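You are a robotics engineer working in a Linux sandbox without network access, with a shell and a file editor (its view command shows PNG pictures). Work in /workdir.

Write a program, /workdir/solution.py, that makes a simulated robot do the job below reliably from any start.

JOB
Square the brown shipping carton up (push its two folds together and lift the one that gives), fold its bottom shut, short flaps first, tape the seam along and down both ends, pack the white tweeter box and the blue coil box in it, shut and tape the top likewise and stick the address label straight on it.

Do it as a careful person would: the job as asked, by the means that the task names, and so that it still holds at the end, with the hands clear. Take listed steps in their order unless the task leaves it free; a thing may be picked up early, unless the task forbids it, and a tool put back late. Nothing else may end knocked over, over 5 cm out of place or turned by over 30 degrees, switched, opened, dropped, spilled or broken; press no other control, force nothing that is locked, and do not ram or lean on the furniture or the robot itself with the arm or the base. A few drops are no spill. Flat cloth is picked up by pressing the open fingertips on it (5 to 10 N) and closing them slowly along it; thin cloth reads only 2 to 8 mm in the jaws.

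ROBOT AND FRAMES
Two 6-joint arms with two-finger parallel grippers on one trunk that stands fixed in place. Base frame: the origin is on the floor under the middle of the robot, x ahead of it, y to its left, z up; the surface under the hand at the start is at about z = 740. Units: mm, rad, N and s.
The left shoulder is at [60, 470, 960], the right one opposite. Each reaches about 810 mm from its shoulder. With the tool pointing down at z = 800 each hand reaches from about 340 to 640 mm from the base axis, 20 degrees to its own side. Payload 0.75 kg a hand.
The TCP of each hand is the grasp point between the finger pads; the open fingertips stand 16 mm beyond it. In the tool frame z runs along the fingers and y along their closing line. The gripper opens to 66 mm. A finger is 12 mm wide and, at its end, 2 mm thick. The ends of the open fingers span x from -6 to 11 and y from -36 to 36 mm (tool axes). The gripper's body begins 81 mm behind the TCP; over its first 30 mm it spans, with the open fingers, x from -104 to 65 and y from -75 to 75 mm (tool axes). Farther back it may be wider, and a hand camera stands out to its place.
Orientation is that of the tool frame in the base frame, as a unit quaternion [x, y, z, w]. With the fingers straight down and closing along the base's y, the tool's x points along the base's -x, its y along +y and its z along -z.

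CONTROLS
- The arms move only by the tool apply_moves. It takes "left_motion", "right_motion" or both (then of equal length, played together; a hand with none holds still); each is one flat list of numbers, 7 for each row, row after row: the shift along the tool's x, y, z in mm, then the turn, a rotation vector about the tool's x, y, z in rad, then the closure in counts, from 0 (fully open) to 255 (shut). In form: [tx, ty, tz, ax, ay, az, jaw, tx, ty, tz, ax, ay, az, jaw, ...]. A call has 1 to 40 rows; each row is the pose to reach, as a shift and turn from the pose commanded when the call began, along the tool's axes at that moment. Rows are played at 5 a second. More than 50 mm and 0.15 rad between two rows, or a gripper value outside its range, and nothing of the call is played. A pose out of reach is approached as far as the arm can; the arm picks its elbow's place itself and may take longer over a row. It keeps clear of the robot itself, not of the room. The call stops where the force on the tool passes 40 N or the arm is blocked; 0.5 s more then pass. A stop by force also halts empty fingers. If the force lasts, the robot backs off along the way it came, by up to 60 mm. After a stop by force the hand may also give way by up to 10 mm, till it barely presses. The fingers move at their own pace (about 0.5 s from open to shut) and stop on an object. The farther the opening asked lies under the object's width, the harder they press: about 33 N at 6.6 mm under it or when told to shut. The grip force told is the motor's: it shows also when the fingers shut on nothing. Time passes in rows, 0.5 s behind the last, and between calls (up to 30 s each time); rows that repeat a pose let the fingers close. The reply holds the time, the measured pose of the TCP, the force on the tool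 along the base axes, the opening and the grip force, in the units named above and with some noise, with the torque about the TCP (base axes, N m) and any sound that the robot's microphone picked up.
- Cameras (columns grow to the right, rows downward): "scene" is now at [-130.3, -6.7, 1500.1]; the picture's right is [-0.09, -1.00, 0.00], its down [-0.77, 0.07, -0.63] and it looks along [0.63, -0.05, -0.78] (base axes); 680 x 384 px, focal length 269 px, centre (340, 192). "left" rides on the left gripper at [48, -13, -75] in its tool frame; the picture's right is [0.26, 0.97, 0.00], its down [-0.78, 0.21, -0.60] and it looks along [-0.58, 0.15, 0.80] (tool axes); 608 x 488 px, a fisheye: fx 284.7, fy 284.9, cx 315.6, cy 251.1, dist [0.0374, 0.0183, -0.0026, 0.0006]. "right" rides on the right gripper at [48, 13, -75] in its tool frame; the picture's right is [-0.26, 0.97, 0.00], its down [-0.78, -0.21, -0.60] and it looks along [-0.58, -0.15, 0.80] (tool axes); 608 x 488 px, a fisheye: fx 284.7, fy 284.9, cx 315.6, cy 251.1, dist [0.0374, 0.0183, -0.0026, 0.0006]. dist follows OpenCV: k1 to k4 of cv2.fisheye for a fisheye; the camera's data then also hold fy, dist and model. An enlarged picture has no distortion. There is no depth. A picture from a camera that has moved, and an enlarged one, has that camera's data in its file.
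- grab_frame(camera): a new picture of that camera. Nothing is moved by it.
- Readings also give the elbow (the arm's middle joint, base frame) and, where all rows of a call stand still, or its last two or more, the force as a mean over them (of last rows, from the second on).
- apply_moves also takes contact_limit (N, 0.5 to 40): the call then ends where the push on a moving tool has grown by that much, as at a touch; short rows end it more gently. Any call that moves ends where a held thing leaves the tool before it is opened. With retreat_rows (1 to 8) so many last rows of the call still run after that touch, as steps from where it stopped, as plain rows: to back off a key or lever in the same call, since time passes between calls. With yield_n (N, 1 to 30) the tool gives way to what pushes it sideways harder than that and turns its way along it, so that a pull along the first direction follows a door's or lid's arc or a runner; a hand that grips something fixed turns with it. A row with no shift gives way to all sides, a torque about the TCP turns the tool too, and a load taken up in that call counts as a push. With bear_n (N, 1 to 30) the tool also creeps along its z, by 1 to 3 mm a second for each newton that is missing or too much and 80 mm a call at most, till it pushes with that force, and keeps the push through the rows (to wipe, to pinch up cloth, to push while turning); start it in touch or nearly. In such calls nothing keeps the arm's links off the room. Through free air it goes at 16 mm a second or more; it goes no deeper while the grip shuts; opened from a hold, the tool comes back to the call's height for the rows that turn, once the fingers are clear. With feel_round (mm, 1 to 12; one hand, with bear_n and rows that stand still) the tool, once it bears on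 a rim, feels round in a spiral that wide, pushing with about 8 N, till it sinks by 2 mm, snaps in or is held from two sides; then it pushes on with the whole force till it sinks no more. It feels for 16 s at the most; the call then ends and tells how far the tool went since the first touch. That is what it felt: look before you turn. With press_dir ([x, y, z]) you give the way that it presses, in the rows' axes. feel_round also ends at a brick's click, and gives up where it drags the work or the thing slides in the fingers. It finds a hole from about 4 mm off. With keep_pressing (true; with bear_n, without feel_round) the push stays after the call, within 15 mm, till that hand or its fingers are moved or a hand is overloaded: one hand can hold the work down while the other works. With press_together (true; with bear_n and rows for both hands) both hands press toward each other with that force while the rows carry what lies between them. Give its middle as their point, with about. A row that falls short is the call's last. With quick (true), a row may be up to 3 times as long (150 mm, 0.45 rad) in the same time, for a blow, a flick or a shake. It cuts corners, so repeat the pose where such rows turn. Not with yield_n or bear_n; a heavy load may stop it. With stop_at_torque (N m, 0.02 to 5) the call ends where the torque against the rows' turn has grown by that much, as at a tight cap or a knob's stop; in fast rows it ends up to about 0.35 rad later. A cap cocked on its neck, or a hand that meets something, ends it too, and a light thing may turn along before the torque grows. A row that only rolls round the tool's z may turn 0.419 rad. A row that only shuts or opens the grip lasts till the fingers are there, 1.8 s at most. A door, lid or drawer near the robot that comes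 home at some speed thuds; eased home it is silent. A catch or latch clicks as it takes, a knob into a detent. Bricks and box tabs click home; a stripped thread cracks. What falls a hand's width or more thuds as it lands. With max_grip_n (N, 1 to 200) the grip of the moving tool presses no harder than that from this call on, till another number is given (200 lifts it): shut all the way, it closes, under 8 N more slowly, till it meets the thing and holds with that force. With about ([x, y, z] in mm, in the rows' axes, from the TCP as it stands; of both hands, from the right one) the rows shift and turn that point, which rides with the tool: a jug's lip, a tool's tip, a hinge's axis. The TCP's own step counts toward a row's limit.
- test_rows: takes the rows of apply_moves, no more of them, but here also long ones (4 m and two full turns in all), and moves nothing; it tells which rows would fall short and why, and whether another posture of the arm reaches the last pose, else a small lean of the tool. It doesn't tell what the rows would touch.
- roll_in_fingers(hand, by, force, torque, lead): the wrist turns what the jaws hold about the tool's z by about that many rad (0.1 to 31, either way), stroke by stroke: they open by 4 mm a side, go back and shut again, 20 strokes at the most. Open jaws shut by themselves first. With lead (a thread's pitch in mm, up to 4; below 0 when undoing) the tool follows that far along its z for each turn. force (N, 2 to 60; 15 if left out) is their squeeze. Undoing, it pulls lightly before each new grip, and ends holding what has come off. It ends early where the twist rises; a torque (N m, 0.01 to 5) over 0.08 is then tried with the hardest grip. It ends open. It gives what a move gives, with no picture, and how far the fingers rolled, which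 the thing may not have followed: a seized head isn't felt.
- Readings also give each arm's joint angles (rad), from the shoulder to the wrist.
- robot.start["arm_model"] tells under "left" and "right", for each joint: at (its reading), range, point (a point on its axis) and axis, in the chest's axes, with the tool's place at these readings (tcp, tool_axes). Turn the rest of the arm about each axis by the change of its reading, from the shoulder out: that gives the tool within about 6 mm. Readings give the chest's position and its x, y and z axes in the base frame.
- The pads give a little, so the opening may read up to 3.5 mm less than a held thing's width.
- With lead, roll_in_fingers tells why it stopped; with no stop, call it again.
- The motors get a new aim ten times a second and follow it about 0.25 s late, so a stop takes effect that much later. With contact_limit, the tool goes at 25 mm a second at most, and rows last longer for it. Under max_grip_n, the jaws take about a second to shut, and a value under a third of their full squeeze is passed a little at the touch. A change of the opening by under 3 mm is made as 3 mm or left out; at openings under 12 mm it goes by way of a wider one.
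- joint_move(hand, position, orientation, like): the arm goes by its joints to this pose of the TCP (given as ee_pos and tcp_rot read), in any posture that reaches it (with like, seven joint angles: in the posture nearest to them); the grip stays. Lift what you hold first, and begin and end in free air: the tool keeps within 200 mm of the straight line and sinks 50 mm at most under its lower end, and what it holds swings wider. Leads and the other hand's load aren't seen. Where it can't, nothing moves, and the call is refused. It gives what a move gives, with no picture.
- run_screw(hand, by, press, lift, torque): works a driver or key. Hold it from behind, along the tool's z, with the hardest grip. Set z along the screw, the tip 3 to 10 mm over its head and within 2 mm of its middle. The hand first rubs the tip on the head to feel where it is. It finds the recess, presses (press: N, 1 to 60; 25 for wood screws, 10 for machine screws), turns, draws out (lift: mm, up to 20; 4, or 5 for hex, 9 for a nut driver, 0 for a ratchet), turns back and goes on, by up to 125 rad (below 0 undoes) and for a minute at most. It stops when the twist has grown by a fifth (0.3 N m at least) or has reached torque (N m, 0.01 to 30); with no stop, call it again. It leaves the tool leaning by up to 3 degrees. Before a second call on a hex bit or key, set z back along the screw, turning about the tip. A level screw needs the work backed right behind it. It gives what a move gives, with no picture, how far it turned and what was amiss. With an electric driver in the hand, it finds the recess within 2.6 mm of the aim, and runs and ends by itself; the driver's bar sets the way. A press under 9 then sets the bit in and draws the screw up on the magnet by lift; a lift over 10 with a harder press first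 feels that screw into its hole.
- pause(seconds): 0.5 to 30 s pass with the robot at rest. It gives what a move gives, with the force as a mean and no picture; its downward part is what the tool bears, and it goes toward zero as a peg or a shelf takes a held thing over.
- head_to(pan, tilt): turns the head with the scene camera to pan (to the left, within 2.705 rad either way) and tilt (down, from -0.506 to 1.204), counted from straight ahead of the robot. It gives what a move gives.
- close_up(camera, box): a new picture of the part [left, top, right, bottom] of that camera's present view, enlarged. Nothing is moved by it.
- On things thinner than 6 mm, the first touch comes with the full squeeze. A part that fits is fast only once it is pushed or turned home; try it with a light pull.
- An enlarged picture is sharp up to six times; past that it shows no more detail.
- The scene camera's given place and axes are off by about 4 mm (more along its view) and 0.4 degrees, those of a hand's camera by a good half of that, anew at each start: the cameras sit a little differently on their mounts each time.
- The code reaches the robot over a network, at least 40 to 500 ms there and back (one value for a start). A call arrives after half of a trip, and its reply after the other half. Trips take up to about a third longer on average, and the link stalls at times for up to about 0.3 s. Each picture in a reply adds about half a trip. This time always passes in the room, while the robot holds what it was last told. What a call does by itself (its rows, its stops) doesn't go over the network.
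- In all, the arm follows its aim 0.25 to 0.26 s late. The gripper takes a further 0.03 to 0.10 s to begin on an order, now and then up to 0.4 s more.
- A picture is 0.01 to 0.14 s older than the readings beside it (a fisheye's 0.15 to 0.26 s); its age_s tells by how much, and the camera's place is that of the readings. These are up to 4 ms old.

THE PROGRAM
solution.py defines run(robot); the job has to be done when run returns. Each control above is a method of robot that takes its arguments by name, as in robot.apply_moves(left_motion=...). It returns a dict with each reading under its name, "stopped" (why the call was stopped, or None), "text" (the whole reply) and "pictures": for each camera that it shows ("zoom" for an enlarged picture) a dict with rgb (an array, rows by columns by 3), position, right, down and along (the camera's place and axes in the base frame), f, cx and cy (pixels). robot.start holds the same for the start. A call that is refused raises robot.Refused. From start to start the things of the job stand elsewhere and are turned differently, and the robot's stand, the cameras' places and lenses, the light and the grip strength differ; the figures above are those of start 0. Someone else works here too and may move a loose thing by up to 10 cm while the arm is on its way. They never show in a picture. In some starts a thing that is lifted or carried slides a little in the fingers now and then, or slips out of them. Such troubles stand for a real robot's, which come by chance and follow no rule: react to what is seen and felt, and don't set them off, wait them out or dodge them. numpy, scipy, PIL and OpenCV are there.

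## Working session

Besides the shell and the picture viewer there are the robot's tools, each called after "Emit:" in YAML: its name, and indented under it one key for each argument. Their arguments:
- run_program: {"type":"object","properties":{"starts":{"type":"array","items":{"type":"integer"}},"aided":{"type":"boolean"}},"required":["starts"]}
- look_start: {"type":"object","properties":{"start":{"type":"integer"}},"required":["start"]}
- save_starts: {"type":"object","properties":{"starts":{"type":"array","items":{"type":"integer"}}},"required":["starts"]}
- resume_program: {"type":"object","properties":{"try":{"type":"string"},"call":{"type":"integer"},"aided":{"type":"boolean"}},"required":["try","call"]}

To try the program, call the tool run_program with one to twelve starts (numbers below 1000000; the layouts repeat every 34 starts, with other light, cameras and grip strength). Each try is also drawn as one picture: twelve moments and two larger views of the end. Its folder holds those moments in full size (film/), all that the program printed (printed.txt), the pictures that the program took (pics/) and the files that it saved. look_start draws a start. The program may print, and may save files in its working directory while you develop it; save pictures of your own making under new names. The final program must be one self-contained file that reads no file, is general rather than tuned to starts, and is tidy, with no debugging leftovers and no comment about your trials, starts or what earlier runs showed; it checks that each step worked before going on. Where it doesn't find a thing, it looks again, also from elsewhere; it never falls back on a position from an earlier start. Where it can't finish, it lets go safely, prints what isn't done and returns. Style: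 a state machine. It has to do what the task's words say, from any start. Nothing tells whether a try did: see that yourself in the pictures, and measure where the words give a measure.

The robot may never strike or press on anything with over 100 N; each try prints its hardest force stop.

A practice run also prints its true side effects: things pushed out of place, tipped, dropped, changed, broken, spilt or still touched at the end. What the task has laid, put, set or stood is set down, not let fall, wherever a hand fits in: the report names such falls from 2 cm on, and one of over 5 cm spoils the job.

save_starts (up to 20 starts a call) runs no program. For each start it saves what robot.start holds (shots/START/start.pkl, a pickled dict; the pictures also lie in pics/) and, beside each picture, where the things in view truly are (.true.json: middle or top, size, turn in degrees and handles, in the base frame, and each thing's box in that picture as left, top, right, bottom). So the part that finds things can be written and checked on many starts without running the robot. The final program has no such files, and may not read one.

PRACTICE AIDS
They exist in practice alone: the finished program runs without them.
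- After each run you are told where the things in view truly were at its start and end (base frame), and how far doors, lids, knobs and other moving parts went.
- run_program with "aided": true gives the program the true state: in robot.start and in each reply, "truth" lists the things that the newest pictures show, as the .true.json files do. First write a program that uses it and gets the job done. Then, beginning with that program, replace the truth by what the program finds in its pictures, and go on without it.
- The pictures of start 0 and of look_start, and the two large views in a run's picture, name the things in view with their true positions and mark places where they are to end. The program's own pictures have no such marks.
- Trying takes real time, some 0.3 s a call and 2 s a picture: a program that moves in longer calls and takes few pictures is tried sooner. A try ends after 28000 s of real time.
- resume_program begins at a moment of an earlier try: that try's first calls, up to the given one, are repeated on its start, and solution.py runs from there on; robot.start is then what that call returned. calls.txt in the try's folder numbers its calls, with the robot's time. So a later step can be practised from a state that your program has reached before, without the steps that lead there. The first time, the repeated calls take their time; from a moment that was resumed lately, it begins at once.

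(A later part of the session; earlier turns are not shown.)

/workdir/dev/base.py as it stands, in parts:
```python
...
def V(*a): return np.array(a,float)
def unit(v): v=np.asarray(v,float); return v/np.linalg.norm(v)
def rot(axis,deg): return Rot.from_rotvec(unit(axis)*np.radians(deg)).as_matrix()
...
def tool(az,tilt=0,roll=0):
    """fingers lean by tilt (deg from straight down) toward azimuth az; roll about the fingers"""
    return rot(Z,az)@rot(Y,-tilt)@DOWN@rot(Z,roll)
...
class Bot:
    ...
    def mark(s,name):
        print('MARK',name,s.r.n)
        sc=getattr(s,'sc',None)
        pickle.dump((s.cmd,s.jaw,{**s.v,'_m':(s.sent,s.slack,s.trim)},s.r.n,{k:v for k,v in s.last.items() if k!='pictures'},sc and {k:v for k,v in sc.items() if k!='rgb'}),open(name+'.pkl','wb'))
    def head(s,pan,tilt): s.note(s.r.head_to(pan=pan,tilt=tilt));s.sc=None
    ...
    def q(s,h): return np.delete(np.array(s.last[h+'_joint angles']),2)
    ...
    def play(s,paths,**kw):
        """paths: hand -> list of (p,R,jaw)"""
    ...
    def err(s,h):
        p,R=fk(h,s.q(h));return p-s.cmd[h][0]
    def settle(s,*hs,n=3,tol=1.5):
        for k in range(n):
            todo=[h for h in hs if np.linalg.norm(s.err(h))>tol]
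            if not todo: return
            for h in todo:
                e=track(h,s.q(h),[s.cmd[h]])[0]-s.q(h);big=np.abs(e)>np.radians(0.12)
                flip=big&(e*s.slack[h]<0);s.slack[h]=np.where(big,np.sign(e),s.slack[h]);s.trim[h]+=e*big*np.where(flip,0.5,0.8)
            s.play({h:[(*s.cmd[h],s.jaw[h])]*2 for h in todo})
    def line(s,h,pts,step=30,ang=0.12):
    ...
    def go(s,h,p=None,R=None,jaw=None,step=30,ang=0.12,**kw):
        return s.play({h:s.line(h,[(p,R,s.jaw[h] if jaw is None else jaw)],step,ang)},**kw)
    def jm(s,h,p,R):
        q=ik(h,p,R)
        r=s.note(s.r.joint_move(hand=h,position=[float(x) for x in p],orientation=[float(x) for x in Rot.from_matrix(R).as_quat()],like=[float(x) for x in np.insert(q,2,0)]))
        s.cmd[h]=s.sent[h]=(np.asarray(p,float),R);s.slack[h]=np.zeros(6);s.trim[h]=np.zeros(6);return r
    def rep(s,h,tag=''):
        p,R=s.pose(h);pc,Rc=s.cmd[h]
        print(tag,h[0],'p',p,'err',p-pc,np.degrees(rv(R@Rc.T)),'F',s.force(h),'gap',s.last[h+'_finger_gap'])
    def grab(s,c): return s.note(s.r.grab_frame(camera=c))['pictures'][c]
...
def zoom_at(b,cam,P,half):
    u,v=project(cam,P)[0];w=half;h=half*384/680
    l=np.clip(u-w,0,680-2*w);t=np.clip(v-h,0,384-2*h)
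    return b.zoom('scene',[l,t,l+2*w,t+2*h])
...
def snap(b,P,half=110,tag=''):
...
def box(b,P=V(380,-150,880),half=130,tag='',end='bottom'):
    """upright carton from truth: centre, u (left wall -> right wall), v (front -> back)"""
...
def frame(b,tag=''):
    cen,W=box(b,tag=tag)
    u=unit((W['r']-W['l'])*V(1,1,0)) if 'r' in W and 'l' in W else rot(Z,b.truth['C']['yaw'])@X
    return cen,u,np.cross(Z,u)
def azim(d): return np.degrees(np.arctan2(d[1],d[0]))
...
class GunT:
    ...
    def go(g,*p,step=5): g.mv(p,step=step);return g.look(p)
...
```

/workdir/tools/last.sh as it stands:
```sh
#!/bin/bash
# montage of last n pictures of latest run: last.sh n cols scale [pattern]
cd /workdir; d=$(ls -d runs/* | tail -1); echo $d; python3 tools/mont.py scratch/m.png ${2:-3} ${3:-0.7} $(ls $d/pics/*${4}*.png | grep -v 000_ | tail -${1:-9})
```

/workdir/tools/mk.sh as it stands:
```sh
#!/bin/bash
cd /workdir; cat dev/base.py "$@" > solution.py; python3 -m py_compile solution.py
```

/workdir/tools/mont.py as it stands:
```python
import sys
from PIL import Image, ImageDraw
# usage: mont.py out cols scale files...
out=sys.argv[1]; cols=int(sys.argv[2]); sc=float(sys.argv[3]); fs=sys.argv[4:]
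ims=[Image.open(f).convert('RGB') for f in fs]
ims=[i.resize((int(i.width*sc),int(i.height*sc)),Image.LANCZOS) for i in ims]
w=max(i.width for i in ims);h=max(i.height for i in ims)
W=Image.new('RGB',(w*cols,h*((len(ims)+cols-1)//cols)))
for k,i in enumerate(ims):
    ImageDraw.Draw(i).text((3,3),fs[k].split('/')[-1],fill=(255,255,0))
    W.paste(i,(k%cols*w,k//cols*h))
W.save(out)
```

View /workdir/scratch/m.png

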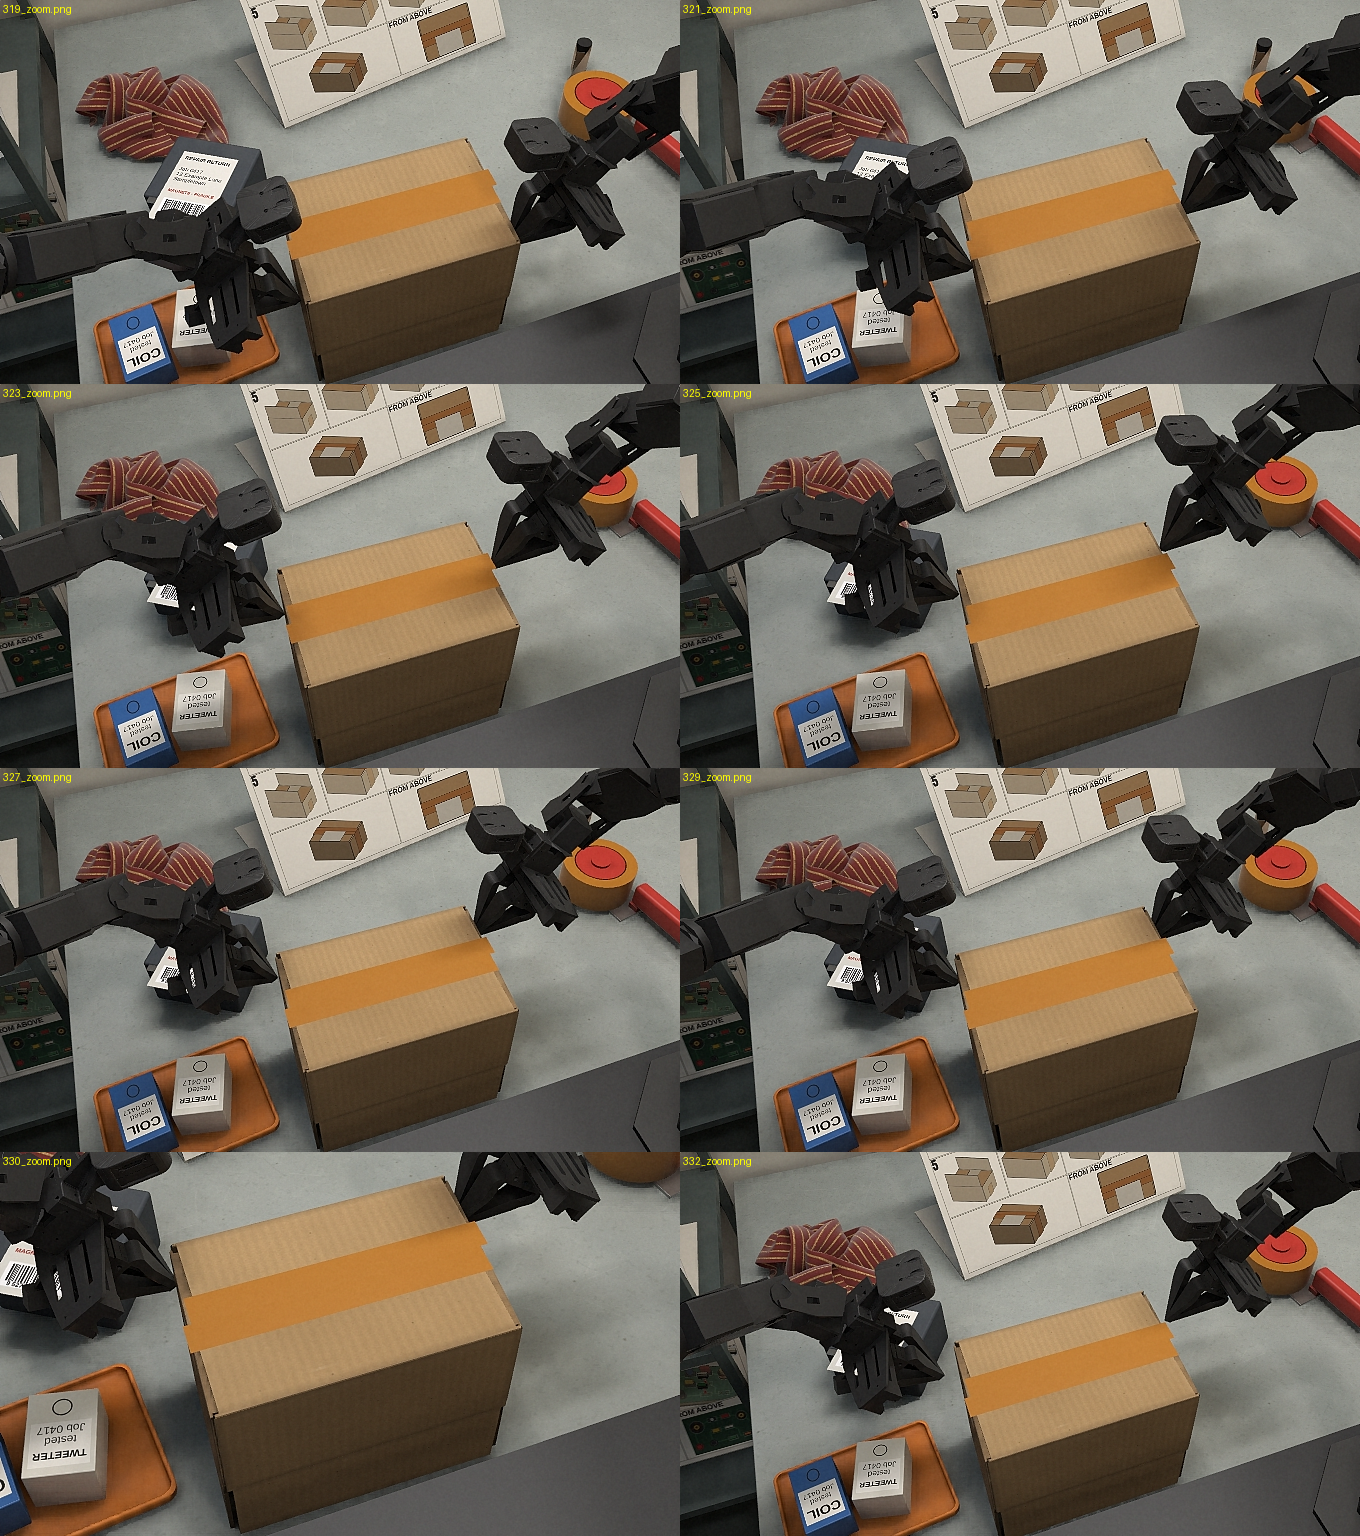

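```bash
cd /workdir
cat > dev/e39.py <<'EOF'
def run(robot):
    b=Bot(robot,'056_start27/bottom');L,R='left','right'
    def test(tag,tl,roll,off,jaw,z,vv=0):
        c,u,v=frame(b);u=-u;v=-v;yaw=azim(u);c=V(*c[:2],740)
        def P(h,z,d):
            az=yaw if h==L else yaw+180;s=-1 if h==L else 1
            Rr=tool(az,tl,roll[h==R]);o=off*V(1,np.sign(Rr[2,1])*-1 if abs(roll[0])==90 else 1,1)
            return (c+v*vv+Z*z+u*s*d-Rr@o,Rr,jaw)
        def both(seq,step=12):
            r=b.play({h:b.line(h,[P(h,*s) for s in seq],step=step,ang=0.1) for h in (L,R)})
            if r['stopped']: snap(b,c+Z*120,80);raise SystemExit
        if not hasattr(b,'j'):
            b.j=1
            for h in (L,R): b.jm(h,*P(h,280,140)[:2])
        both([(250,135)],20);both([(z,128)],20);b.settle(L,R)
        for d in range(120,100,-3):
            both([(z,d)],6)
            lag=-b.err(L)@u+b.err(R)@u
            if lag>8: break
        both([(z+25,d)],5);print(tag,d,b.err(L),b.err(R));box(b)
        both([(z,d)],5);both([(z,135),(250,135)])
    test('open40',40,(0,0),V(0,0,16),0,130)
    test('open68',68,(0,0),V(0,0,16),0,130)
    test('pad35',35,(90,-90),V(0,33,16),0,160)
    test('back90',40,(90,-90),V(0,0,16),255,130)
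EOF
tools/mk.sh dev/e39.py
```

```text
(no output)
```

Emit:
resume_program:
  try: "056_start27"
  call: 258
  aided: true

```text
start 27: the program ran to its end; ended at 815 s after 29 calls; force stops 0; side effects: none; picture: runs/061_start27/film.png
truly, at the start (base frame, mm): brown shipping carton middle [383.0, -249.0, 742.0], turned -73.0 degrees; white tweeter box middle [339.0, 22.0, 769.0], turned 93.0 degrees; brown shipping carton inside top [340.0, -262.0, 818.0], turned -73.0 degrees; blue coil box middle [330.0, 111.0, 765.0], turned 97.0 degrees; address label middle [507.0, 14.0, 815.0], turned -123.0 degrees; orange parts tray middle [335.0, 66.0, 746.0], turned 95.0 degrees; label feeder middle [529.0, -1.0, 777.0], turned -123.0 degrees; brown shipping carton back wall middle [427.0, -392.0, 751.0], turned to 178.0 degrees (shut 90.0, open 0.0); brown shipping carton back top flap middle [512.0, -365.0, 751.0], turned to 0.0 degrees (shut 90.0, open 0.0); brown shipping carton back bottom flap middle [343.0, -418.0, 751.0], turned to 0.0 degrees (shut 90.0, open 0.0); brown shipping carton left top flap middle [453.0, -190.0, 748.0], turned to 0.0 degrees (shut 90.0, open 0.0); brown shipping carton left wall middle [372.0, -215.0, 748.0], turned to 2.0 degrees (shut 90.0, open 0.0); brown shipping carton front top flap middle [467.0, -222.0, 742.0], turned to 0.0 degrees (shut 90.0, open 0.0); brown shipping carton front bottom flap middle [298.0, -275.0, 742.0], turned to 0.0 degrees (shut 90.0, open 0.0); red tape gun middle [460.0, -595.0, 769.0], turned 10.0 degrees; brown shipping carton left bottom flap middle [291.0, -241.0, 748.0], turned to 0.0 degrees (shut 90.0, open 0.0)
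truly, at the end (base frame, mm): brown shipping carton middle [381.0, -185.0, 866.0], turned 93.0 degrees; white tweeter box middle [335.0, 41.0, 769.0], turned 77.0 degrees; brown shipping carton inside top [304.0, -189.0, 911.0], turned 93.0 degrees; blue coil box middle [330.0, 111.0, 765.0], turned 97.0 degrees; address label middle [507.0, 14.0, 815.0], turned -123.0 degrees; brown shipping carton left bottom flap middle [309.0, -260.0, 913.0], turned to 90.3 degrees (shut 90.0, open 0.0); brown shipping carton right bottom flap middle [299.0, -112.0, 908.0], turned to 97.2 degrees (shut 90.0, open 0.0); brown shipping carton right wall middle [299.0, -74.0, 866.0], turned to 87.6 degrees (shut 90.0, open 0.0); brown shipping carton left wall middle [310.0, -298.0, 866.0], turned to 87.6 degrees (shut 90.0, open 0.0); brown shipping carton back bottom flap middle [266.0, -185.0, 917.0], turned to 90.3 degrees (shut 90.0, open 0.0); brown shipping carton front bottom flap middle [343.0, -187.0, 917.0], turned to 90.2 degrees (shut 90.0, open 0.0); brown shipping carton back wall middle [227.0, -187.0, 866.0], turned to 92.4 degrees (shut 90.0, open 0.0); brown shipping carton right top flap middle [299.0, -74.0, 782.0], turned to 0.0 degrees (shut 90.0, open 0.0); brown shipping carton left top flap middle [310.0, -298.0, 782.0], turned to -0.0 degrees (shut 90.0, open 0.0); brown shipping carton back top flap middle [228.0, -187.0, 778.0], turned to 1.2 degrees (shut 90.0, open 0.0); orange parts tray middle [335.0, 67.0, 746.0], turned 95.0 degrees
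truly, parts that move: brown shipping carton back wall turns from 90 (shut) to 0 (open) degrees: 178 at the start, 92.4 to 178 on the way, 92.4 at the end; brown shipping carton back top flap turns from 90 (shut) to 0 (open) degrees: 0 at the start, 0 to 1.6 on the way, 1.2 at the end; brown shipping carton back bottom flap turns from 90 (shut) to 0 (open) degrees: 0 at the start, 0 to 90.4 on the way, 90.3 at the end; brown shipping carton left top flap turns from 90 (shut) to 0 (open) degrees: 0 at the start, 0 to 0 on the way, -0 at the end; brown shipping carton left wall turns from 90 (shut) to 0 (open) degrees: 2 at the start, 2 to 87.6 on the way, 87.6 at the end; brown shipping carton front top flap turns from 90 (shut) to 0 (open) degrees: 0 at the start, -0.6 to 0 on the way, -0.6 at the end; brown shipping carton front bottom flap turns from 90 (shut) to 0 (open) degrees: 0 at the start, 0 to 90.2 on the way, 90.2 at the end; brown shipping carton left bottom flap turns from 90 (shut) to 0 (open) degrees: 0 at the start, 0 to 90.5 on the way, 90.3 at the end
BOX  [ 305.5 -184.   866. ] yaw 88.0 tilt 90 th [87.6] bb=90 bt=2 fb=90 lb=90 rb=97 
open40 111 [ 3.4  5.3 -7.2] [ 0.6 -4.3 -2.9]
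BOX  [ 304.5 -185.5  866. ] yaw 90.0 tilt 90 th [87.6] bb=90 fb=90 lb=90 rb=97 
BOX  [ 304.5 -185.5  866. ] yaw 90.0 tilt 90 th [87.6] bb=90 fb=90 lb=90 rb=97 
open68 111 [  4.6   5.4 -12.5] [ 1.9 -4.1 -3.5]
BOX  [ 304.  -185.5  867. ] yaw 93.0 tilt 90 th [87.6] bb=90 fb=90 lb=90 rb=97 
BOX  [ 304. -186.  866.] yaw 93.0 tilt 90 th [87.6] bb=90 fb=90 lb=90 rb=97 
WARN r min [ -10.  -17.  122.   36.   73. -182.] max [  12.   -7.  136.   64.   85. -135.] step 3
```

```bash
cd /workdir; sed -i "/test('open/d; s/(90,-90)/(90,90)/" dev/e39.py; sed -i "s/print(tag,d,b.err(L),b.err(R));box(b)/print(tag,d,b.err(L),b.err(R));box(b,half=90)/" dev/e39.py; tools/mk.sh dev/e39.py
```

```text
(no output)
```

Emit:
resume_program:
  try: "056_start27"
  call: 258
  aided: true

```text
start 27: the program ran to its end; ended at 818 s after 30 calls; force stops 0; side effects: none; picture: runs/062_start27/film.png
truly, at the start (base frame, mm): brown shipping carton middle [383.0, -249.0, 742.0], turned -73.0 degrees; white tweeter box middle [339.0, 22.0, 769.0], turned 93.0 degrees; brown shipping carton inside top [340.0, -262.0, 818.0], turned -73.0 degrees; blue coil box middle [330.0, 111.0, 765.0], turned 97.0 degrees; address label middle [507.0, 14.0, 815.0], turned -123.0 degrees; orange parts tray middle [335.0, 66.0, 746.0], turned 95.0 degrees; label feeder middle [529.0, -1.0, 777.0], turned -123.0 degrees; brown shipping carton back wall middle [427.0, -392.0, 751.0], turned to 178.0 degrees (shut 90.0, open 0.0); brown shipping carton back top flap middle [512.0, -365.0, 751.0], turned to 0.0 degrees (shut 90.0, open 0.0); brown shipping carton back bottom flap middle [343.0, -418.0, 751.0], turned to 0.0 degrees (shut 90.0, open 0.0); brown shipping carton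 left top flap middle [453.0, -190.0, 748.0], turned to 0.0 degrees (shut 90.0, open 0.0); brown shipping carton left wall middle [372.0, -215.0, 748.0], turned to 2.0 degrees (shut 90.0, open 0.0); brown shipping carton front top flap middle [467.0, -222.0, 742.0], turned to 0.0 degrees (shut 90.0, open 0.0); brown shipping carton front bottom flap middle [298.0, -275.0, 742.0], turned to 0.0 degrees (shut 90.0, open 0.0); red tape gun middle [460.0, -595.0, 769.0], turned 10.0 degrees; brown shipping carton left bottom flap middle [291.0, -241.0, 748.0], turned to 0.0 degrees (shut 90.0, open 0.0)
truly, at the end (base frame, mm): brown shipping carton middle [397.0, -224.0, 866.0], turned 81.0 degrees; white tweeter box middle [335.0, 41.0, 769.0], turned 77.0 degrees; brown shipping carton inside top [321.0, -212.0, 911.0], turned 81.0 degrees; blue coil box middle [330.0, 111.0, 765.0], turned 97.0 degrees; address label middle [507.0, 14.0, 815.0], turned -123.0 degrees; brown shipping carton left bottom flap middle [312.0, -282.0, 913.0], turned to 90.3 degrees (shut 90.0, open 0.0); brown shipping carton right bottom flap middle [332.0, -135.0, 908.0], turned to 97.2 degrees (shut 90.0, open 0.0); brown shipping carton left wall middle [304.0, -319.0, 866.0], turned to 87.6 degrees (shut 90.0, open 0.0); brown shipping carton right wall middle [340.0, -98.0, 866.0], turned to 87.6 degrees (shut 90.0, open 0.0); brown shipping carton front bottom flap middle [360.0, -218.0, 917.0], turned to 90.2 degrees (shut 90.0, open 0.0); brown shipping carton back bottom flap middle [284.0, -200.0, 917.0], turned to 90.3 degrees (shut 90.0, open 0.0); brown shipping carton back wall middle [247.0, -193.0, 866.0], turned to 92.4 degrees (shut 90.0, open 0.0); brown shipping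 carton left top flap middle [304.0, -319.0, 782.0], turned to -0.0 degrees (shut 90.0, open 0.0); brown shipping carton right top flap middle [340.0, -98.0, 782.0], turned to 0.0 degrees (shut 90.0, open 0.0); brown shipping carton back top flap middle [246.0, -193.0, 778.0], turned to -1.4 degrees (shut 90.0, open 0.0); orange parts tray middle [335.0, 67.0, 746.0], turned 95.0 degrees
truly, parts that move: brown shipping carton back wall turns from 90 (shut) to 0 (open) degrees: 178 at the start, 92.4 to 178 on the way, 92.4 at the end; brown shipping carton back top flap turns from 90 (shut) to 0 (open) degrees: 0 at the start, -2.2 to 1.6 on the way, -1.4 at the end; brown shipping carton back bottom flap turns from 90 (shut) to 0 (open) degrees: 0 at the start, 0 to 90.4 on the way, 90.3 at the end; brown shipping carton left top flap turns from 90 (shut) to 0 (open) degrees: 0 at the start, 0 to 0 on the way, -0 at the end; brown shipping carton left wall turns from 90 (shut) to 0 (open) degrees: 2 at the start, 2 to 87.6 on the way, 87.6 at the end; brown shipping carton front top flap turns from 90 (shut) to 0 (open) degrees: 0 at the start, -0.6 to 3.3 on the way, 1.4 at the end; brown shipping carton front bottom flap turns from 90 (shut) to 0 (open) degrees: 0 at the start, 0 to 90.2 on the way, 90.2 at the end; brown shipping carton left bottom flap turns from 90 (shut) to 0 (open) degrees: 0 at the start, 0 to 90.5 on the way, 90.3 at the end
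BOX  [ 305.5 -184.   866. ] yaw 88.0 tilt 90 th [87.6] bb=90 bt=2 fb=90 lb=90 rb=97 
pad35 108 [ 3.7  5.7 -9.3] [ 0.2 -5.5 -3.7]
BOX  [ 306.5 -186.5  885. ] yaw 87.0 tilt 89 th [87.6] bb=90 fb=90 lb=90 rb=97 
BOX  [ 309.5 -186.   866. ] yaw 87.0 tilt 90 th [87.6] bb=90 fb=90 lb=90 rb=97 
back90 108 [  5.2   8.1 -13.6] [-0.1 -4.9 -5.7]
BOX  [ 312.5 -186.   884. ] yaw 86.0 tilt 90 th [87.6] bb=90 fb=90 lb=90 rb=97
```

```bash
cd /workdir
cat > dev/e40.py <<'EOF'
def run(robot):
    b=Bot(robot,'056_start27/bottom');L,R='left','right'
    c,u,v=frame(b);u=-u;v=-v;yaw=azim(u);c=V(*c[:2],740)
    def P(h,vv,z,d,a=0):
        az=yaw if h==L else yaw+180;s=-1 if h==L else 1
        Rr=rot(-u,-a if h==R else 30-a/2)@tool(az,38,90);o=V(0,33*s,16)*V(1,-1*s,1)
        o=V(0,-33*np.sign((tool(az,38,90))[2,1]),16)
        return (c+v*vv+Z*z+u*s*d-Rr@o,Rr,0)
    def both(seq,step=12):
        r=b.play({h:b.line(h,[P(h,*s) for s in seq],step=step,ang=0.1) for h in (L,R)})
        if r['stopped']: snap(b,c+Z*120,80);raise SystemExit
    print(P(L,0,0,0)[1][:,2]*10,P(R,0,0,0,60)[1][:,2]*10)
    for h in (L,R): b.jm(h,*P(h,-58,280,140)[:2])
    both([(-58,240,132)],20);both([(-58,161,128)],15);b.settle(L,R)
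    for d in range(120,100,-2):
        both([(-58,161,d)],6)
        lag=-b.err(L)@u+b.err(R)@u
        if lag>8: break
    print(d)
    for ph in (15,30,45,60,75,90):
        t=np.radians(ph);E=76-140*min(ph,60)/60
        both([(E-134*np.cos(t)+161*np.sin(t),134*np.sin(t)+161*np.cos(t)+(8 if ph<50 else -1),d,min(ph,60))],8);print(ph,b.err(L),b.err(R),end=' ');box(b)
    both([(97,133,128,60)],4);both([(97,133,135,60),(97,230,135,30)]);box(b);b.v.update(u=u,v=v,yaw=yaw);b.mark('side')
EOF
tools/mk.sh dev/e40.py; python3 - <<'EOF'
import sys;sys.path.insert(0,'/workdir/dev')
from base import *
u=V(0,-1,0)
print(rot(-u,30)@tool(-90,38,90)[:,2]*10, rot(-u,-60)@tool(90,38,90)[:,2]*10)
EOF
```

```text
[-3.9 -6.2 -6.8] [ 6.8  6.2 -3.9]
```

```bash
cd /workdir; sed -i 's/Rr=rot(-u,-a if/Rr=rot(u,-a if/' dev/e40.py; tools/mk.sh dev/e40.py
```

```text
(no output)
```

Emit:
resume_program:
  try: "056_start27"
  call: 258
  aided: true

```text
start 27: the program ran to its end; ended at 813 s after 29 calls; force stops 0; side effects: none; picture: runs/063_start27/film.png
truly, at the start (base frame, mm): brown shipping carton middle [383.0, -249.0, 742.0], turned -73.0 degrees; white tweeter box middle [339.0, 22.0, 769.0], turned 93.0 degrees; brown shipping carton inside top [340.0, -262.0, 818.0], turned -73.0 degrees; blue coil box middle [330.0, 111.0, 765.0], turned 97.0 degrees; address label middle [507.0, 14.0, 815.0], turned -123.0 degrees; orange parts tray middle [335.0, 66.0, 746.0], turned 95.0 degrees; label feeder middle [529.0, -1.0, 777.0], turned -123.0 degrees; brown shipping carton back wall middle [427.0, -392.0, 751.0], turned to 178.0 degrees (shut 90.0, open 0.0); brown shipping carton back top flap middle [512.0, -365.0, 751.0], turned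 to 0.0 degrees (shut 90.0, open 0.0); brown shipping carton back bottom flap middle [343.0, -418.0, 751.0], turned to 0.0 degrees (shut 90.0, open 0.0); brown shipping carton left top flap middle [453.0, -190.0, 748.0], turned to 0.0 degrees (shut 90.0, open 0.0); brown shipping carton left wall middle [372.0, -215.0, 748.0], turned to 2.0 degrees (shut 90.0, open 0.0); brown shipping carton front top flap middle [467.0, -222.0, 742.0], turned to 0.0 degrees (shut 90.0, open 0.0); brown shipping carton front bottom flap middle [298.0, -275.0, 742.0], turned to 0.0 degrees (shut 90.0, open 0.0); red tape gun middle [460.0, -595.0, 769.0], turned 10.0 degrees; brown shipping carton left bottom flap middle [291.0, -241.0, 748.0], turned to 0.0 degrees (shut 90.0, open 0.0)
truly, at the end (base frame, mm): brown shipping carton middle [379.0, -193.0, 742.0], turned 84.0 degrees; white tweeter box middle [335.0, 41.0, 769.0], turned 77.0 degrees; blue coil box middle [330.0, 111.0, 765.0], turned 97.0 degrees; address label middle [507.0, 14.0, 815.0], turned -123.0 degrees; brown shipping carton back wall middle [380.0, -187.0, 895.0], turned to 92.4 degrees (shut 90.0, open 0.0); brown shipping carton back bottom flap middle [430.0, -192.0, 857.0], turned to 90.3 degrees (shut 90.0, open 0.0); brown shipping carton right wall middle [391.0, -79.0, 819.0], turned to 87.6 degrees (shut 90.0, open 0.0); brown shipping carton back top flap middle [291.0, -177.0, 896.0], turned to -0.8 degrees (shut 90.0, open 0.0); brown shipping carton left wall middle [368.0, -301.0, 819.0], turned to 87.6 degrees (shut 90.0, open 0.0); brown shipping carton right bottom flap middle [430.0, -121.0, 820.0], turned to 96.2 degrees (shut 90.0, open 0.0); brown shipping carton right top flap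 middle [307.0, -71.0, 818.0], turned to 1.3 degrees (shut 90.0, open 0.0); brown shipping carton left top flap middle [283.0, -293.0, 819.0], turned to -1.0 degrees (shut 90.0, open 0.0); brown shipping carton front bottom flap middle [429.0, -198.0, 780.0], turned to 90.2 degrees (shut 90.0, open 0.0); label feeder middle [529.0, -1.0, 777.0], turned -123.0 degrees; orange parts tray middle [335.0, 67.0, 746.0], turned 95.0 degrees; brown shipping carton front top flap middle [291.0, -183.0, 742.0], turned to 1.1 degrees (shut 90.0, open 0.0)
truly, parts that move: brown shipping carton back wall turns from 90 (shut) to 0 (open) degrees: 178 at the start, 92.4 to 178 on the way, 92.4 at the end; brown shipping carton back top flap turns from 90 (shut) to 0 (open) degrees: 0 at the start, -0.9 to 1.6 on the way, -0.8 at the end; brown shipping carton back bottom flap turns from 90 (shut) to 0 (open) degrees: 0 at the start, 0 to 90.4 on the way, 90.3 at the end; brown shipping carton left top flap turns from 90 (shut) to 0 (open) degrees: 0 at the start, -1 to 0.1 on the way, -1 at the end; brown shipping carton left wall turns from 90 (shut) to 0 (open) degrees: 2 at the start, 2 to 87.6 on the way, 87.6 at the end; brown shipping carton front top flap turns from 90 (shut) to 0 (open) degrees: 0 at the start, -0.6 to 8.4 on the way, 1.1 at the end; brown shipping carton front bottom flap turns from 90 (shut) to 0 (open) degrees: 0 at the start, 0 to 90.2 on the way, 90.2 at the end; brown shipping carton left bottom flap turns from 90 (shut) to 0 (open) degrees: 0 at the start, 0 to 90.5 on the way, 90.2 at the end
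BOX  [ 305.5 -184.   866. ] yaw 88.0 tilt 90 th [87.6] bb=90 bt=2 fb=90 lb=90 rb=97 
[ 3.7 -6.3 -6.8] [-6.6  6.4 -3.9]
110
15 [ 1.   3.6 -5.7] [-0.7 -4.7 -1.5] BOX  [ 307.5 -190.5  883.5] yaw 88.0 tilt 75 th [87.6] bb=90 fb=90 lb=90 rb=97 
30 [ 1.3  3.8 -0.8] [-0.4 -4.7 -1.8] BOX  [ 310.5 -189.   890. ] yaw 88.0 tilt 60 th [87.6] bb=90 fb=90 lb=90 rb=97 
45 [2.5 3.9 0.1] [-1.1 -4.  -0.4] BOX  [ 324. -189.  888.] yaw 88.0 tilt 55 th [87.6] bb=90 fb=90 ft=2 lb=90 rb=97 
60 [4.1 3.3 6.4] [-0.6 -5.9  2.6] BOX  [ 340.5 -191.   880.5] yaw 87.0 tilt 52 th [87.6] bb=90 fb=90 ft=8 lb=90 rb=97 
75 [ 8.5  3.7 16.2] [ 4.  -7.3  9.7] BOX  [ 378.  -191.5  870. ] yaw 87.0 tilt 36 th [87.6] bb=90 fb=90 ft=7 lb=90 rb=97 rt=2 
90 [1.9 2.8 3. ] [ 0.8 -7.1 -0.4] BOX  [ 384.5 -190.5  826.5] yaw 87.0 tilt 7 th [87.6] bb=90 fb=90 lb=90 rb=96 
BOX  [ 379.5 -190.   818.5] yaw 84.0 tilt 0 th [87.6] bb=90 fb=90 lb=90 rb=96 
MARK side 287
```

```bash
cd /workdir
cat > dev/e41.py <<'EOF'
def run(robot):
    b=Bot(robot,'063_start27/side');L,R='left','right'
    b.go(L,b.cmd[L][0]+V(0,150,60))
    cen,W=box(b);u=unit((W['l']-W['r'])*V(1,1,0));v=np.cross(Z,u);yaw=azim(u);c=V(*W['b'][:2],740);print(c,yaw)
    Rg=tool(yaw+90,50,-90);g=c-v*88+Z*155-Rg[:,2]*16
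    b.go(R,b.cmd[R][0]+Z*60);b.jm(R,g-v*30+Z*130,Rg)
    b.play({R:b.line(R,[(g-v*55+Z*60,Rg,0),(g-v*55,Rg)],step=15)});b.settle(R);b.go(R,g,step=15);b.rep(R)
    g=g+Z*22-v*4;b.go(R,g,jaw=255,step=5);b.rep(R);box(b)
    E0=c+v*52;E1=V(330,-230,740)-v*76
    def arc(ph,tl,up=12):
        t=np.radians(ph);E=E0+(E1-E0)*ph/90;Rr=tool(yaw+90,tl,-90)
        return (E+v*(-140*np.cos(t)+155*np.sin(t))+Z*(140*np.sin(t)+155*np.cos(t)+up)-Rr[:,2]*16,Rr,255)
    for seq in ([(15,50),(30,47)],[(45,32),(60,17)],[(75,2),(90,-10,10)],[(90,-5,0)],[(90,0,-2)]):
        b.play({R:b.line(R,[arc(*s) for s in seq],step=10)});print(seq,b.err(R),end=' ');box(b)
    b.go(R,jaw=150);b.go(R,b.cmd[R][0]+Z*120,step=15);box(b);b.mark('upright')
    b.head(0,0.95);c=b.grab('scene');zoom_at(b,c,V(335,67,750),57);zoom_at(b,c,V(500,10,800),57)
    print(b.truth['C inside'] if 'C inside' in b.truth else '')
EOF
tools/mk.sh dev/e41.py
```

```text
(no output)
```

Emit:
resume_program:
  try: "063_start27"
  call: 287
  aided: true

```text
start 27: the program ran to its end; ended at 843 s after 28 calls; force stops 0; side effects: none; picture: runs/064_start27/film.png
truly, at the start (base frame, mm): brown shipping carton middle [383.0, -249.0, 742.0], turned -73.0 degrees; white tweeter box middle [339.0, 22.0, 769.0], turned 93.0 degrees; brown shipping carton inside top [340.0, -262.0, 818.0], turned -73.0 degrees; blue coil box middle [330.0, 111.0, 765.0], turned 97.0 degrees; address label middle [507.0, 14.0, 815.0], turned -123.0 degrees; orange parts tray middle [335.0, 66.0, 746.0], turned 95.0 degrees; label feeder middle [529.0, -1.0, 777.0], turned -123.0 degrees; brown shipping carton back wall middle [427.0, -392.0, 751.0], turned to 178.0 degrees (shut 90.0, open 0.0); brown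 shipping carton back top flap middle [512.0, -365.0, 751.0], turned to 0.0 degrees (shut 90.0, open 0.0); brown shipping carton back bottom flap middle [343.0, -418.0, 751.0], turned to 0.0 degrees (shut 90.0, open 0.0); brown shipping carton left top flap middle [453.0, -190.0, 748.0], turned to 0.0 degrees (shut 90.0, open 0.0); brown shipping carton left wall middle [372.0, -215.0, 748.0], turned to 2.0 degrees (shut 90.0, open 0.0); brown shipping carton front top flap middle [467.0, -222.0, 742.0], turned to 0.0 degrees (shut 90.0, open 0.0); brown shipping carton front bottom flap middle [298.0, -275.0, 742.0], turned to 0.0 degrees (shut 90.0, open 0.0); red tape gun middle [460.0, -595.0, 769.0], turned 10.0 degrees; brown shipping carton left bottom flap middle [291.0, -241.0, 748.0], turned to 0.0 degrees (shut 90.0, open 0.0)
truly, at the end (base frame, mm): brown shipping carton middle [249.0, -241.0, 792.0], turned 86.0 degrees; white tweeter box middle [335.0, 41.0, 769.0], turned 77.0 degrees; brown shipping carton inside top [325.0, -247.0, 748.0], turned 86.0 degrees; blue coil box middle [330.0, 111.0, 765.0], turned 97.0 degrees; address label middle [507.0, 14.0, 815.0], turned -123.0 degrees; brown shipping carton back top flap middle [403.0, -247.0, 881.0], turned to -0.4 degrees (shut 90.0, open 0.0); brown shipping carton right top flap middle [334.0, -133.0, 877.0], turned to 1.3 degrees (shut 90.0, open 0.0); brown shipping carton left top flap middle [317.0, -356.0, 877.0], turned to -1.0 degrees (shut 90.0, open 0.0); brown shipping carton front top flap middle [249.0, -241.0, 881.0], turned to 0.9 degrees (shut 90.0, open 0.0); brown shipping carton back wall middle [403.0, -247.0, 792.0], turned to 92.4 degrees (shut 90.0, open 0.0); brown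 shipping carton right wall middle [334.0, -132.0, 792.0], turned to 87.6 degrees (shut 90.0, open 0.0); brown shipping carton left wall middle [317.0, -355.0, 792.0], turned to 87.6 degrees (shut 90.0, open 0.0); brown shipping carton back bottom flap middle [364.0, -244.0, 742.0], turned to 90.3 degrees (shut 90.0, open 0.0); brown shipping carton right bottom flap middle [333.0, -170.0, 748.0], turned to 94.1 degrees (shut 90.0, open 0.0); brown shipping carton left bottom flap middle [319.0, -317.0, 746.0], turned to 90.0 degrees (shut 90.0, open 0.0); brown shipping carton front bottom flap middle [287.0, -244.0, 742.0], turned to 90.1 degrees (shut 90.0, open 0.0)
truly, parts that move: brown shipping carton back wall turns from 90 (shut) to 0 (open) degrees: 178 at the start, 92.4 to 178 on the way, 92.4 at the end; brown shipping carton back top flap turns from 90 (shut) to 0 (open) degrees: 0 at the start, -29.3 to 7.3 on the way, -0.4 at the end; brown shipping carton back bottom flap turns from 90 (shut) to 0 (open) degrees: 0 at the start, 0 to 90.4 on the way, 90.3 at the end; brown shipping carton left top flap turns from 90 (shut) to 0 (open) degrees: 0 at the start, -1 to 0.1 on the way, -1 at the end; brown shipping carton left wall turns from 90 (shut) to 0 (open) degrees: 2 at the start, 2 to 87.6 on the way, 87.6 at the end; brown shipping carton front top flap turns from 90 (shut) to 0 (open) degrees: 0 at the start, -0.6 to 8.4 on the way, 0.9 at the end; brown shipping carton front bottom flap turns from 90 (shut) to 0 (open) degrees: 0 at the start, 0 to 90.2 on the way, 90.1 at the end; brown shipping carton left bottom flap turns from 90 (shut) to 0 (open) degrees: 0 at the start, 0 to 90.5 on the way, 90 at the end
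BOX  [ 379.5 -190.   818.5] yaw 84.0 tilt 0 th [87.6] bb=90 fb=90 lb=90 rb=96 
[ 380. -187.  740.] -95.91494636643102
 r p [ 278.7 -178.1  905.7] err [-1.6 -1.4  0.4] [ 0.2  0.1 -0.2] F [-3.5 -9.9  1.5] gap 66.0
 r p [ 278.  -177.2  929.7] err [ 1.7 -0.9  2.4] [ 0.2 -0.7  0.1] F [ 2.6 -2.6 -8.1] gap 4.1
BOX  [ 379.5 -188.5  819. ] yaw 84.0 tilt 0 th [87.6] bb=90 bt=-29 fb=90 lb=90 rb=96 
[(15, 50), (30, 47)] [-0.8 -1.6 -1. ] BOX  [ 375.5 -205.5  833. ] yaw 84.0 tilt 26 th [87.6] bb=90 bt=-15 fb=90 lb=90 rb=95 
[(45, 32), (60, 17)] [ 3.5 -1.   9.3] BOX  [ 359.  -225.   824.5] yaw 84.0 tilt 58 th [87.6] bb=90 bt=-11 fb=90 lb=90 rb=95 
[(75, 2), (90, -10, 10)] [ 1.3 -2.2  7.4] BOX  [ 325.5 -244.   792. ] yaw 86.0 tilt 90 th [87.6] bb=90 bt=-8 fb=90 lb=90 rb=94 
[(90, -5, 0)] [ 5.4 -3.3 16.9] BOX  [ 329.5 -244.5  797.5] yaw 86.0 tilt 94 th [87.6] bb=90 fb=90 lb=90 rb=94 
[(90, 0, -2)] [ 4.4 -3.7 17.4] BOX  [ 332.  -244.5  800.5] yaw 86.0 tilt 96 th [87.6] bb=90 bt=7 fb=90 lb=90 rb=94 
BOX  [ 326. -244.  792.] yaw 86.0 tilt 90 th [87.6] bb=90 fb=90 lb=90 rb=94 
MARK upright 311
{'name': 'brown shipping carton inside', 'top': [325.0, -247.0, 748.0], 'size': [208.0, 138.0], 'yaw': 86.0}
```

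```bash
cd /workdir; tools/last.sh 2 2 1.2 zoom
```

```text
runs/064_start27
```

View /workdir/scratch/m.png

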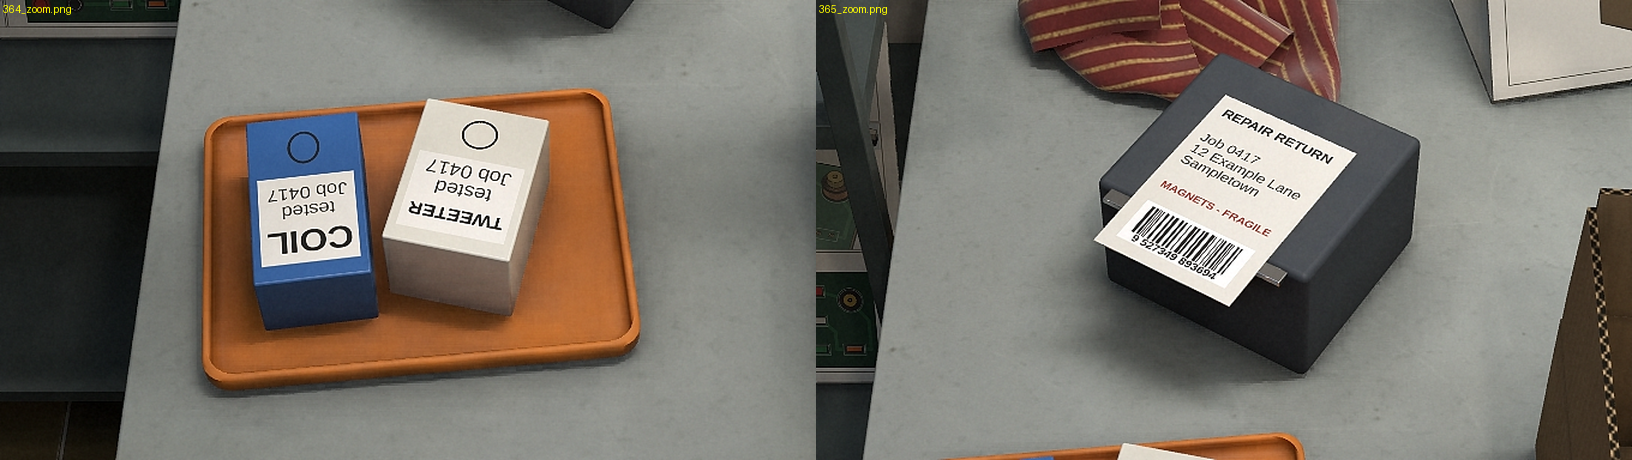

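```bash
cd /workdir
cat > dev/e42.py <<'EOF'
def run(robot):
    b=Bot(robot,'064_start27/upright');L,R='left','right'
    def see(n,P=V(335,0,760),half=110):
        b.truth={};zoom_at(b,b.sc,P,half);t=b.truth.get(n);print(n,t and (t['centre'],t['yaw'],t['tilt']));return t and (np.array(t['centre']),t['yaw'])
    b.head(-0.2,0.9);b.sc=b.grab('scene')
    c,y=see('orange parts tray');d=rot(Z,y)@X
    RL=tool(y+180,15,90);p=V(*c[:2],747)+d*91-RL[:,2]*16
    b.jm(L,p+Z*150,RL);b.play({L:b.line(L,[(p+Z*25,RL,190)],step=20)});b.settle(L);b.go(L,p,step=5);b.rep(L)
    b.play({L:[(p,RL,255)]*6},max_grip_n=15);b.rep(L);see('orange parts tray',half=57)
    b.go(L,p+V(0,-66,0),step=8);b.rep(L);b.go(L,jaw=190);b.play({L:b.line(L,[(b.cmd[L][0]+Z*60,None),(V(300,200,1000),None)],step=20)})
    see('orange parts tray')
    cen,u,v=frame(b);u=-u;v=-v;print(v)
    for n,h,tl,z0 in (('white tweeter box',48,20,748),('blue coil box',40,5,795)):
        c,y=see(n);RR=tool(y-90,tl);p=c+Z*(h/2-14)-RR[:,2]*16
        b.play({R:b.line(R,[(V(*b.cmd[R][0][:2],1010),None,0),(V(*p[:2],1010),RR),(p+Z*35,RR)],step=25)});b.settle(R);b.grab(R)
        b.go(R,p,step=6);b.play({R:[(p,RR,255)]*7},max_grip_n=10);b.rep(R);see(n)
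        RP=tool(azim(v),tl);q=V(*cen[:2],z0+h-14)+v*20-RP[:,2]*16
        b.play({R:b.line(R,[(V(*p[:2],1000),None),(V(*q[:2],1000),RP),(q+Z*60,RP)],step=20)});b.settle(R);b.grab(R)
        for dz in (45,30,20,10,0):
            b.go(R,q+Z*dz,step=5);print(dz,b.err(R),end=' ');see(n,cen+Z*80,70)
            if b.err(R)[2]>4: break
        b.grab(R);b.play({R:[(*b.cmd[R],0)]*4});b.go(R,q+Z*150,step=10);see(n,cen);box(b)
    b.grab(R);b.mark('packed')
EOF
tools/mk.sh dev/e42.py
```

```text
(no output)
```

Emit:
resume_program:
  try: "064_start27"
  call: 311
  aided: true

```text
start 27: the program ran to its end; ended at 903 s after 45 calls; force stops 0; side effects: ship tray was pushed out of place; picture: runs/065_start27/film.png
truly, at the start (base frame, mm): brown shipping carton middle [383.0, -249.0, 742.0], turned -73.0 degrees; white tweeter box middle [339.0, 22.0, 769.0], turned 93.0 degrees; brown shipping carton inside top [340.0, -262.0, 818.0], turned -73.0 degrees; blue coil box middle [330.0, 111.0, 765.0], turned 97.0 degrees; address label middle [507.0, 14.0, 815.0], turned -123.0 degrees; orange parts tray middle [335.0, 66.0, 746.0], turned 95.0 degrees; label feeder middle [529.0, -1.0, 777.0], turned -123.0 degrees; brown shipping carton back wall middle [427.0, -392.0, 751.0], turned to 178.0 degrees (shut 90.0, open 0.0); brown shipping carton back top flap middle [512.0, -365.0, 751.0], turned to 0.0 degrees (shut 90.0, open 0.0); brown shipping carton back bottom flap middle [343.0, -418.0, 751.0], turned to 0.0 degrees (shut 90.0, open 0.0); brown shipping carton left top flap middle [453.0, -190.0, 748.0], turned to 0.0 degrees (shut 90.0, open 0.0); brown shipping carton left wall middle [372.0, -215.0, 748.0], turned to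 2.0 degrees (shut 90.0, open 0.0); brown shipping carton front top flap middle [467.0, -222.0, 742.0], turned to 0.0 degrees (shut 90.0, open 0.0); brown shipping carton front bottom flap middle [298.0, -275.0, 742.0], turned to 0.0 degrees (shut 90.0, open 0.0); red tape gun middle [460.0, -595.0, 769.0], turned 10.0 degrees; brown shipping carton left bottom flap middle [291.0, -241.0, 748.0], turned to 0.0 degrees (shut 90.0, open 0.0)
truly, at the end (base frame, mm): brown shipping carton middle [244.0, -242.0, 792.0], turned 87.0 degrees; white tweeter box middle [344.0, -18.0, 769.0], turned 77.0 degrees; brown shipping carton inside top [321.0, -245.0, 748.0], turned 87.0 degrees; blue coil box middle [337.0, 46.0, 765.0], turned 97.0 degrees; address label middle [507.0, 14.0, 815.0], turned -123.0 degrees; brown shipping carton back top flap middle [398.0, -243.0, 881.0], turned to -0.4 degrees (shut 90.0, open 0.0); brown shipping carton front top flap middle [244.0, -242.0, 881.0], turned to -0.2 degrees (shut 90.0, open 0.0); brown shipping carton right top flap middle [326.0, -131.0, 877.0], turned to 1.3 degrees (shut 90.0, open 0.0); brown shipping carton left top flap middle [316.0, -355.0, 877.0], turned to -1.0 degrees (shut 90.0, open 0.0); brown shipping carton back wall middle [398.0, -243.0, 792.0], turned to 92.4 degrees (shut 90.0, open 0.0); brown shipping carton right wall middle [326.0, -131.0, 792.0], turned to 87.6 degrees (shut 90.0, open 0.0); brown shipping carton left wall middle [316.0, -354.0, 792.0], turned to 87.6 degrees (shut 90.0, open 0.0); brown shipping carton back bottom flap middle [360.0, -241.0, 742.0], turned to 90.3 degrees (shut 90.0, open 0.0); brown shipping carton right bottom flap middle [326.0, -169.0, 748.0], turned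 to 94.1 degrees (shut 90.0, open 0.0); brown shipping carton front bottom flap middle [282.0, -243.0, 742.0], turned to 90.1 degrees (shut 90.0, open 0.0); brown shipping carton left bottom flap middle [316.0, -316.0, 746.0], turned to 90.0 degrees (shut 90.0, open 0.0)
truly, parts that move: brown shipping carton back wall turns from 90 (shut) to 0 (open) degrees: 178 at the start, 92.4 to 178 on the way, 92.4 at the end; brown shipping carton back top flap turns from 90 (shut) to 0 (open) degrees: 0 at the start, -29.3 to 7.3 on the way, -0.4 at the end; brown shipping carton back bottom flap turns from 90 (shut) to 0 (open) degrees: 0 at the start, 0 to 90.3 on the way, 90.3 at the end; brown shipping carton left top flap turns from 90 (shut) to 0 (open) degrees: 0 at the start, -1 to 0 on the way, -1 at the end; brown shipping carton left wall turns from 90 (shut) to 0 (open) degrees: 2 at the start, 2 to 87.6 on the way, 87.6 at the end; brown shipping carton front top flap turns from 90 (shut) to 0 (open) degrees: 0 at the start, -0.2 to 1.1 on the way, -0.2 at the end; brown shipping carton front bottom flap turns from 90 (shut) to 0 (open) degrees: 0 at the start, 0 to 90.2 on the way, 90.1 at the end; brown shipping carton left bottom flap turns from 90 (shut) to 0 (open) degrees: 0 at the start, 0 to 90 on the way, 90 at the end
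orange parts tray ([335.0, 67.0, 746.0], 95.0, 0)
 l p [328.8 158.6 772. ] err [ 2.1 -3.2  9.5] [-0.7 -0.5 -0.3] F [-2.6  3.3 19.6] gap 17.2
 l p [330.1 159.  769.8] err [ 3.4 -2.8  7.3] [-0.9 -0.4  0.1] F [-2.7  5.1 14.8] gap 0.0
orange parts tray ([336.0, 59.0, 746.0], 95.0, 0)
 l p [333.4  98.2 770.1] err [6.7 2.4 7.6] [-0.4 -0.3  0.7] F [-9.1 20.5 12.5] gap 0.0
orange parts tray ([340.0, -2.0, 746.0], 96.0, 0)
BOX  [ 326. -244.  792.] yaw 86.0 tilt 90 th [87.6] bb=90 fb=90 lb=90 rb=94 
[ 1.  -0.1 -0. ]
white tweeter box ([340.0, -26.0, 769.0], 77.0, 0)
 r p [337.6 -26.4 809.2] err [ 2.9 -1.6 15.2] [-0.5 -1.   0.8] F [-5.  -7.7 24.6] gap 44.7
white tweeter box ([344.0, -19.0, 768.0], 77.0, 0)
45 [ 0.8 -0.9  1.5] white tweeter box ([344.0, -18.0, 769.0], 77.0, 0)
30 [1.1 0.2 1.1] white tweeter box ([344.0, -18.0, 769.0], 77.0, 0)
20 [1.2 0.2 1.7] white tweeter box ([344.0, -18.0, 769.0], 77.0, 0)
10 [ 0.7 -0.2  1. ] white tweeter box ([344.0, -18.0, 769.0], 77.0, 0)
0 [ 0.9 -0.5  1.2] white tweeter box ([344.0, -18.0, 769.0], 77.0, 0)
white tweeter box ([344.0, -18.0, 769.0], 77.0, 0)
BOX  [ 321.  -242.5  792. ] yaw 87.0 tilt 90 th [87.6] bb=90 fb=90 lb=90 rb=94 
blue coil box ([337.0, 46.0, 765.0], 97.0, 0)
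WARN r min [ 47.  -7.  17. -19.  58.  55.] max [ 63.  56. 116.  -4. 108.  60.] step 25 NAN
```

```bash
cd /workdir; cd runs/065_start27/pics; ls | grep png | tail -17 | tr '\n' ' '; cd ../../..; python3 tools/mont.py scratch/m.png 2 1 $(ls runs/065_start27/pics/*.png | tail -17 | sed -n '1p;5p;6p;12p')
```

```text
365_zoom.png 373_zoom.png 377_zoom.png 378_zoom.png 379_zoom.png 383_right.png 386_zoom.png 392_right.png 394_zoom.png 396_zoom.png 398_zoom.png 400_zoom.png 402_zoom.png 403_right.png 406_zoom.png 407_zoom.png 408_zoom.png 
```

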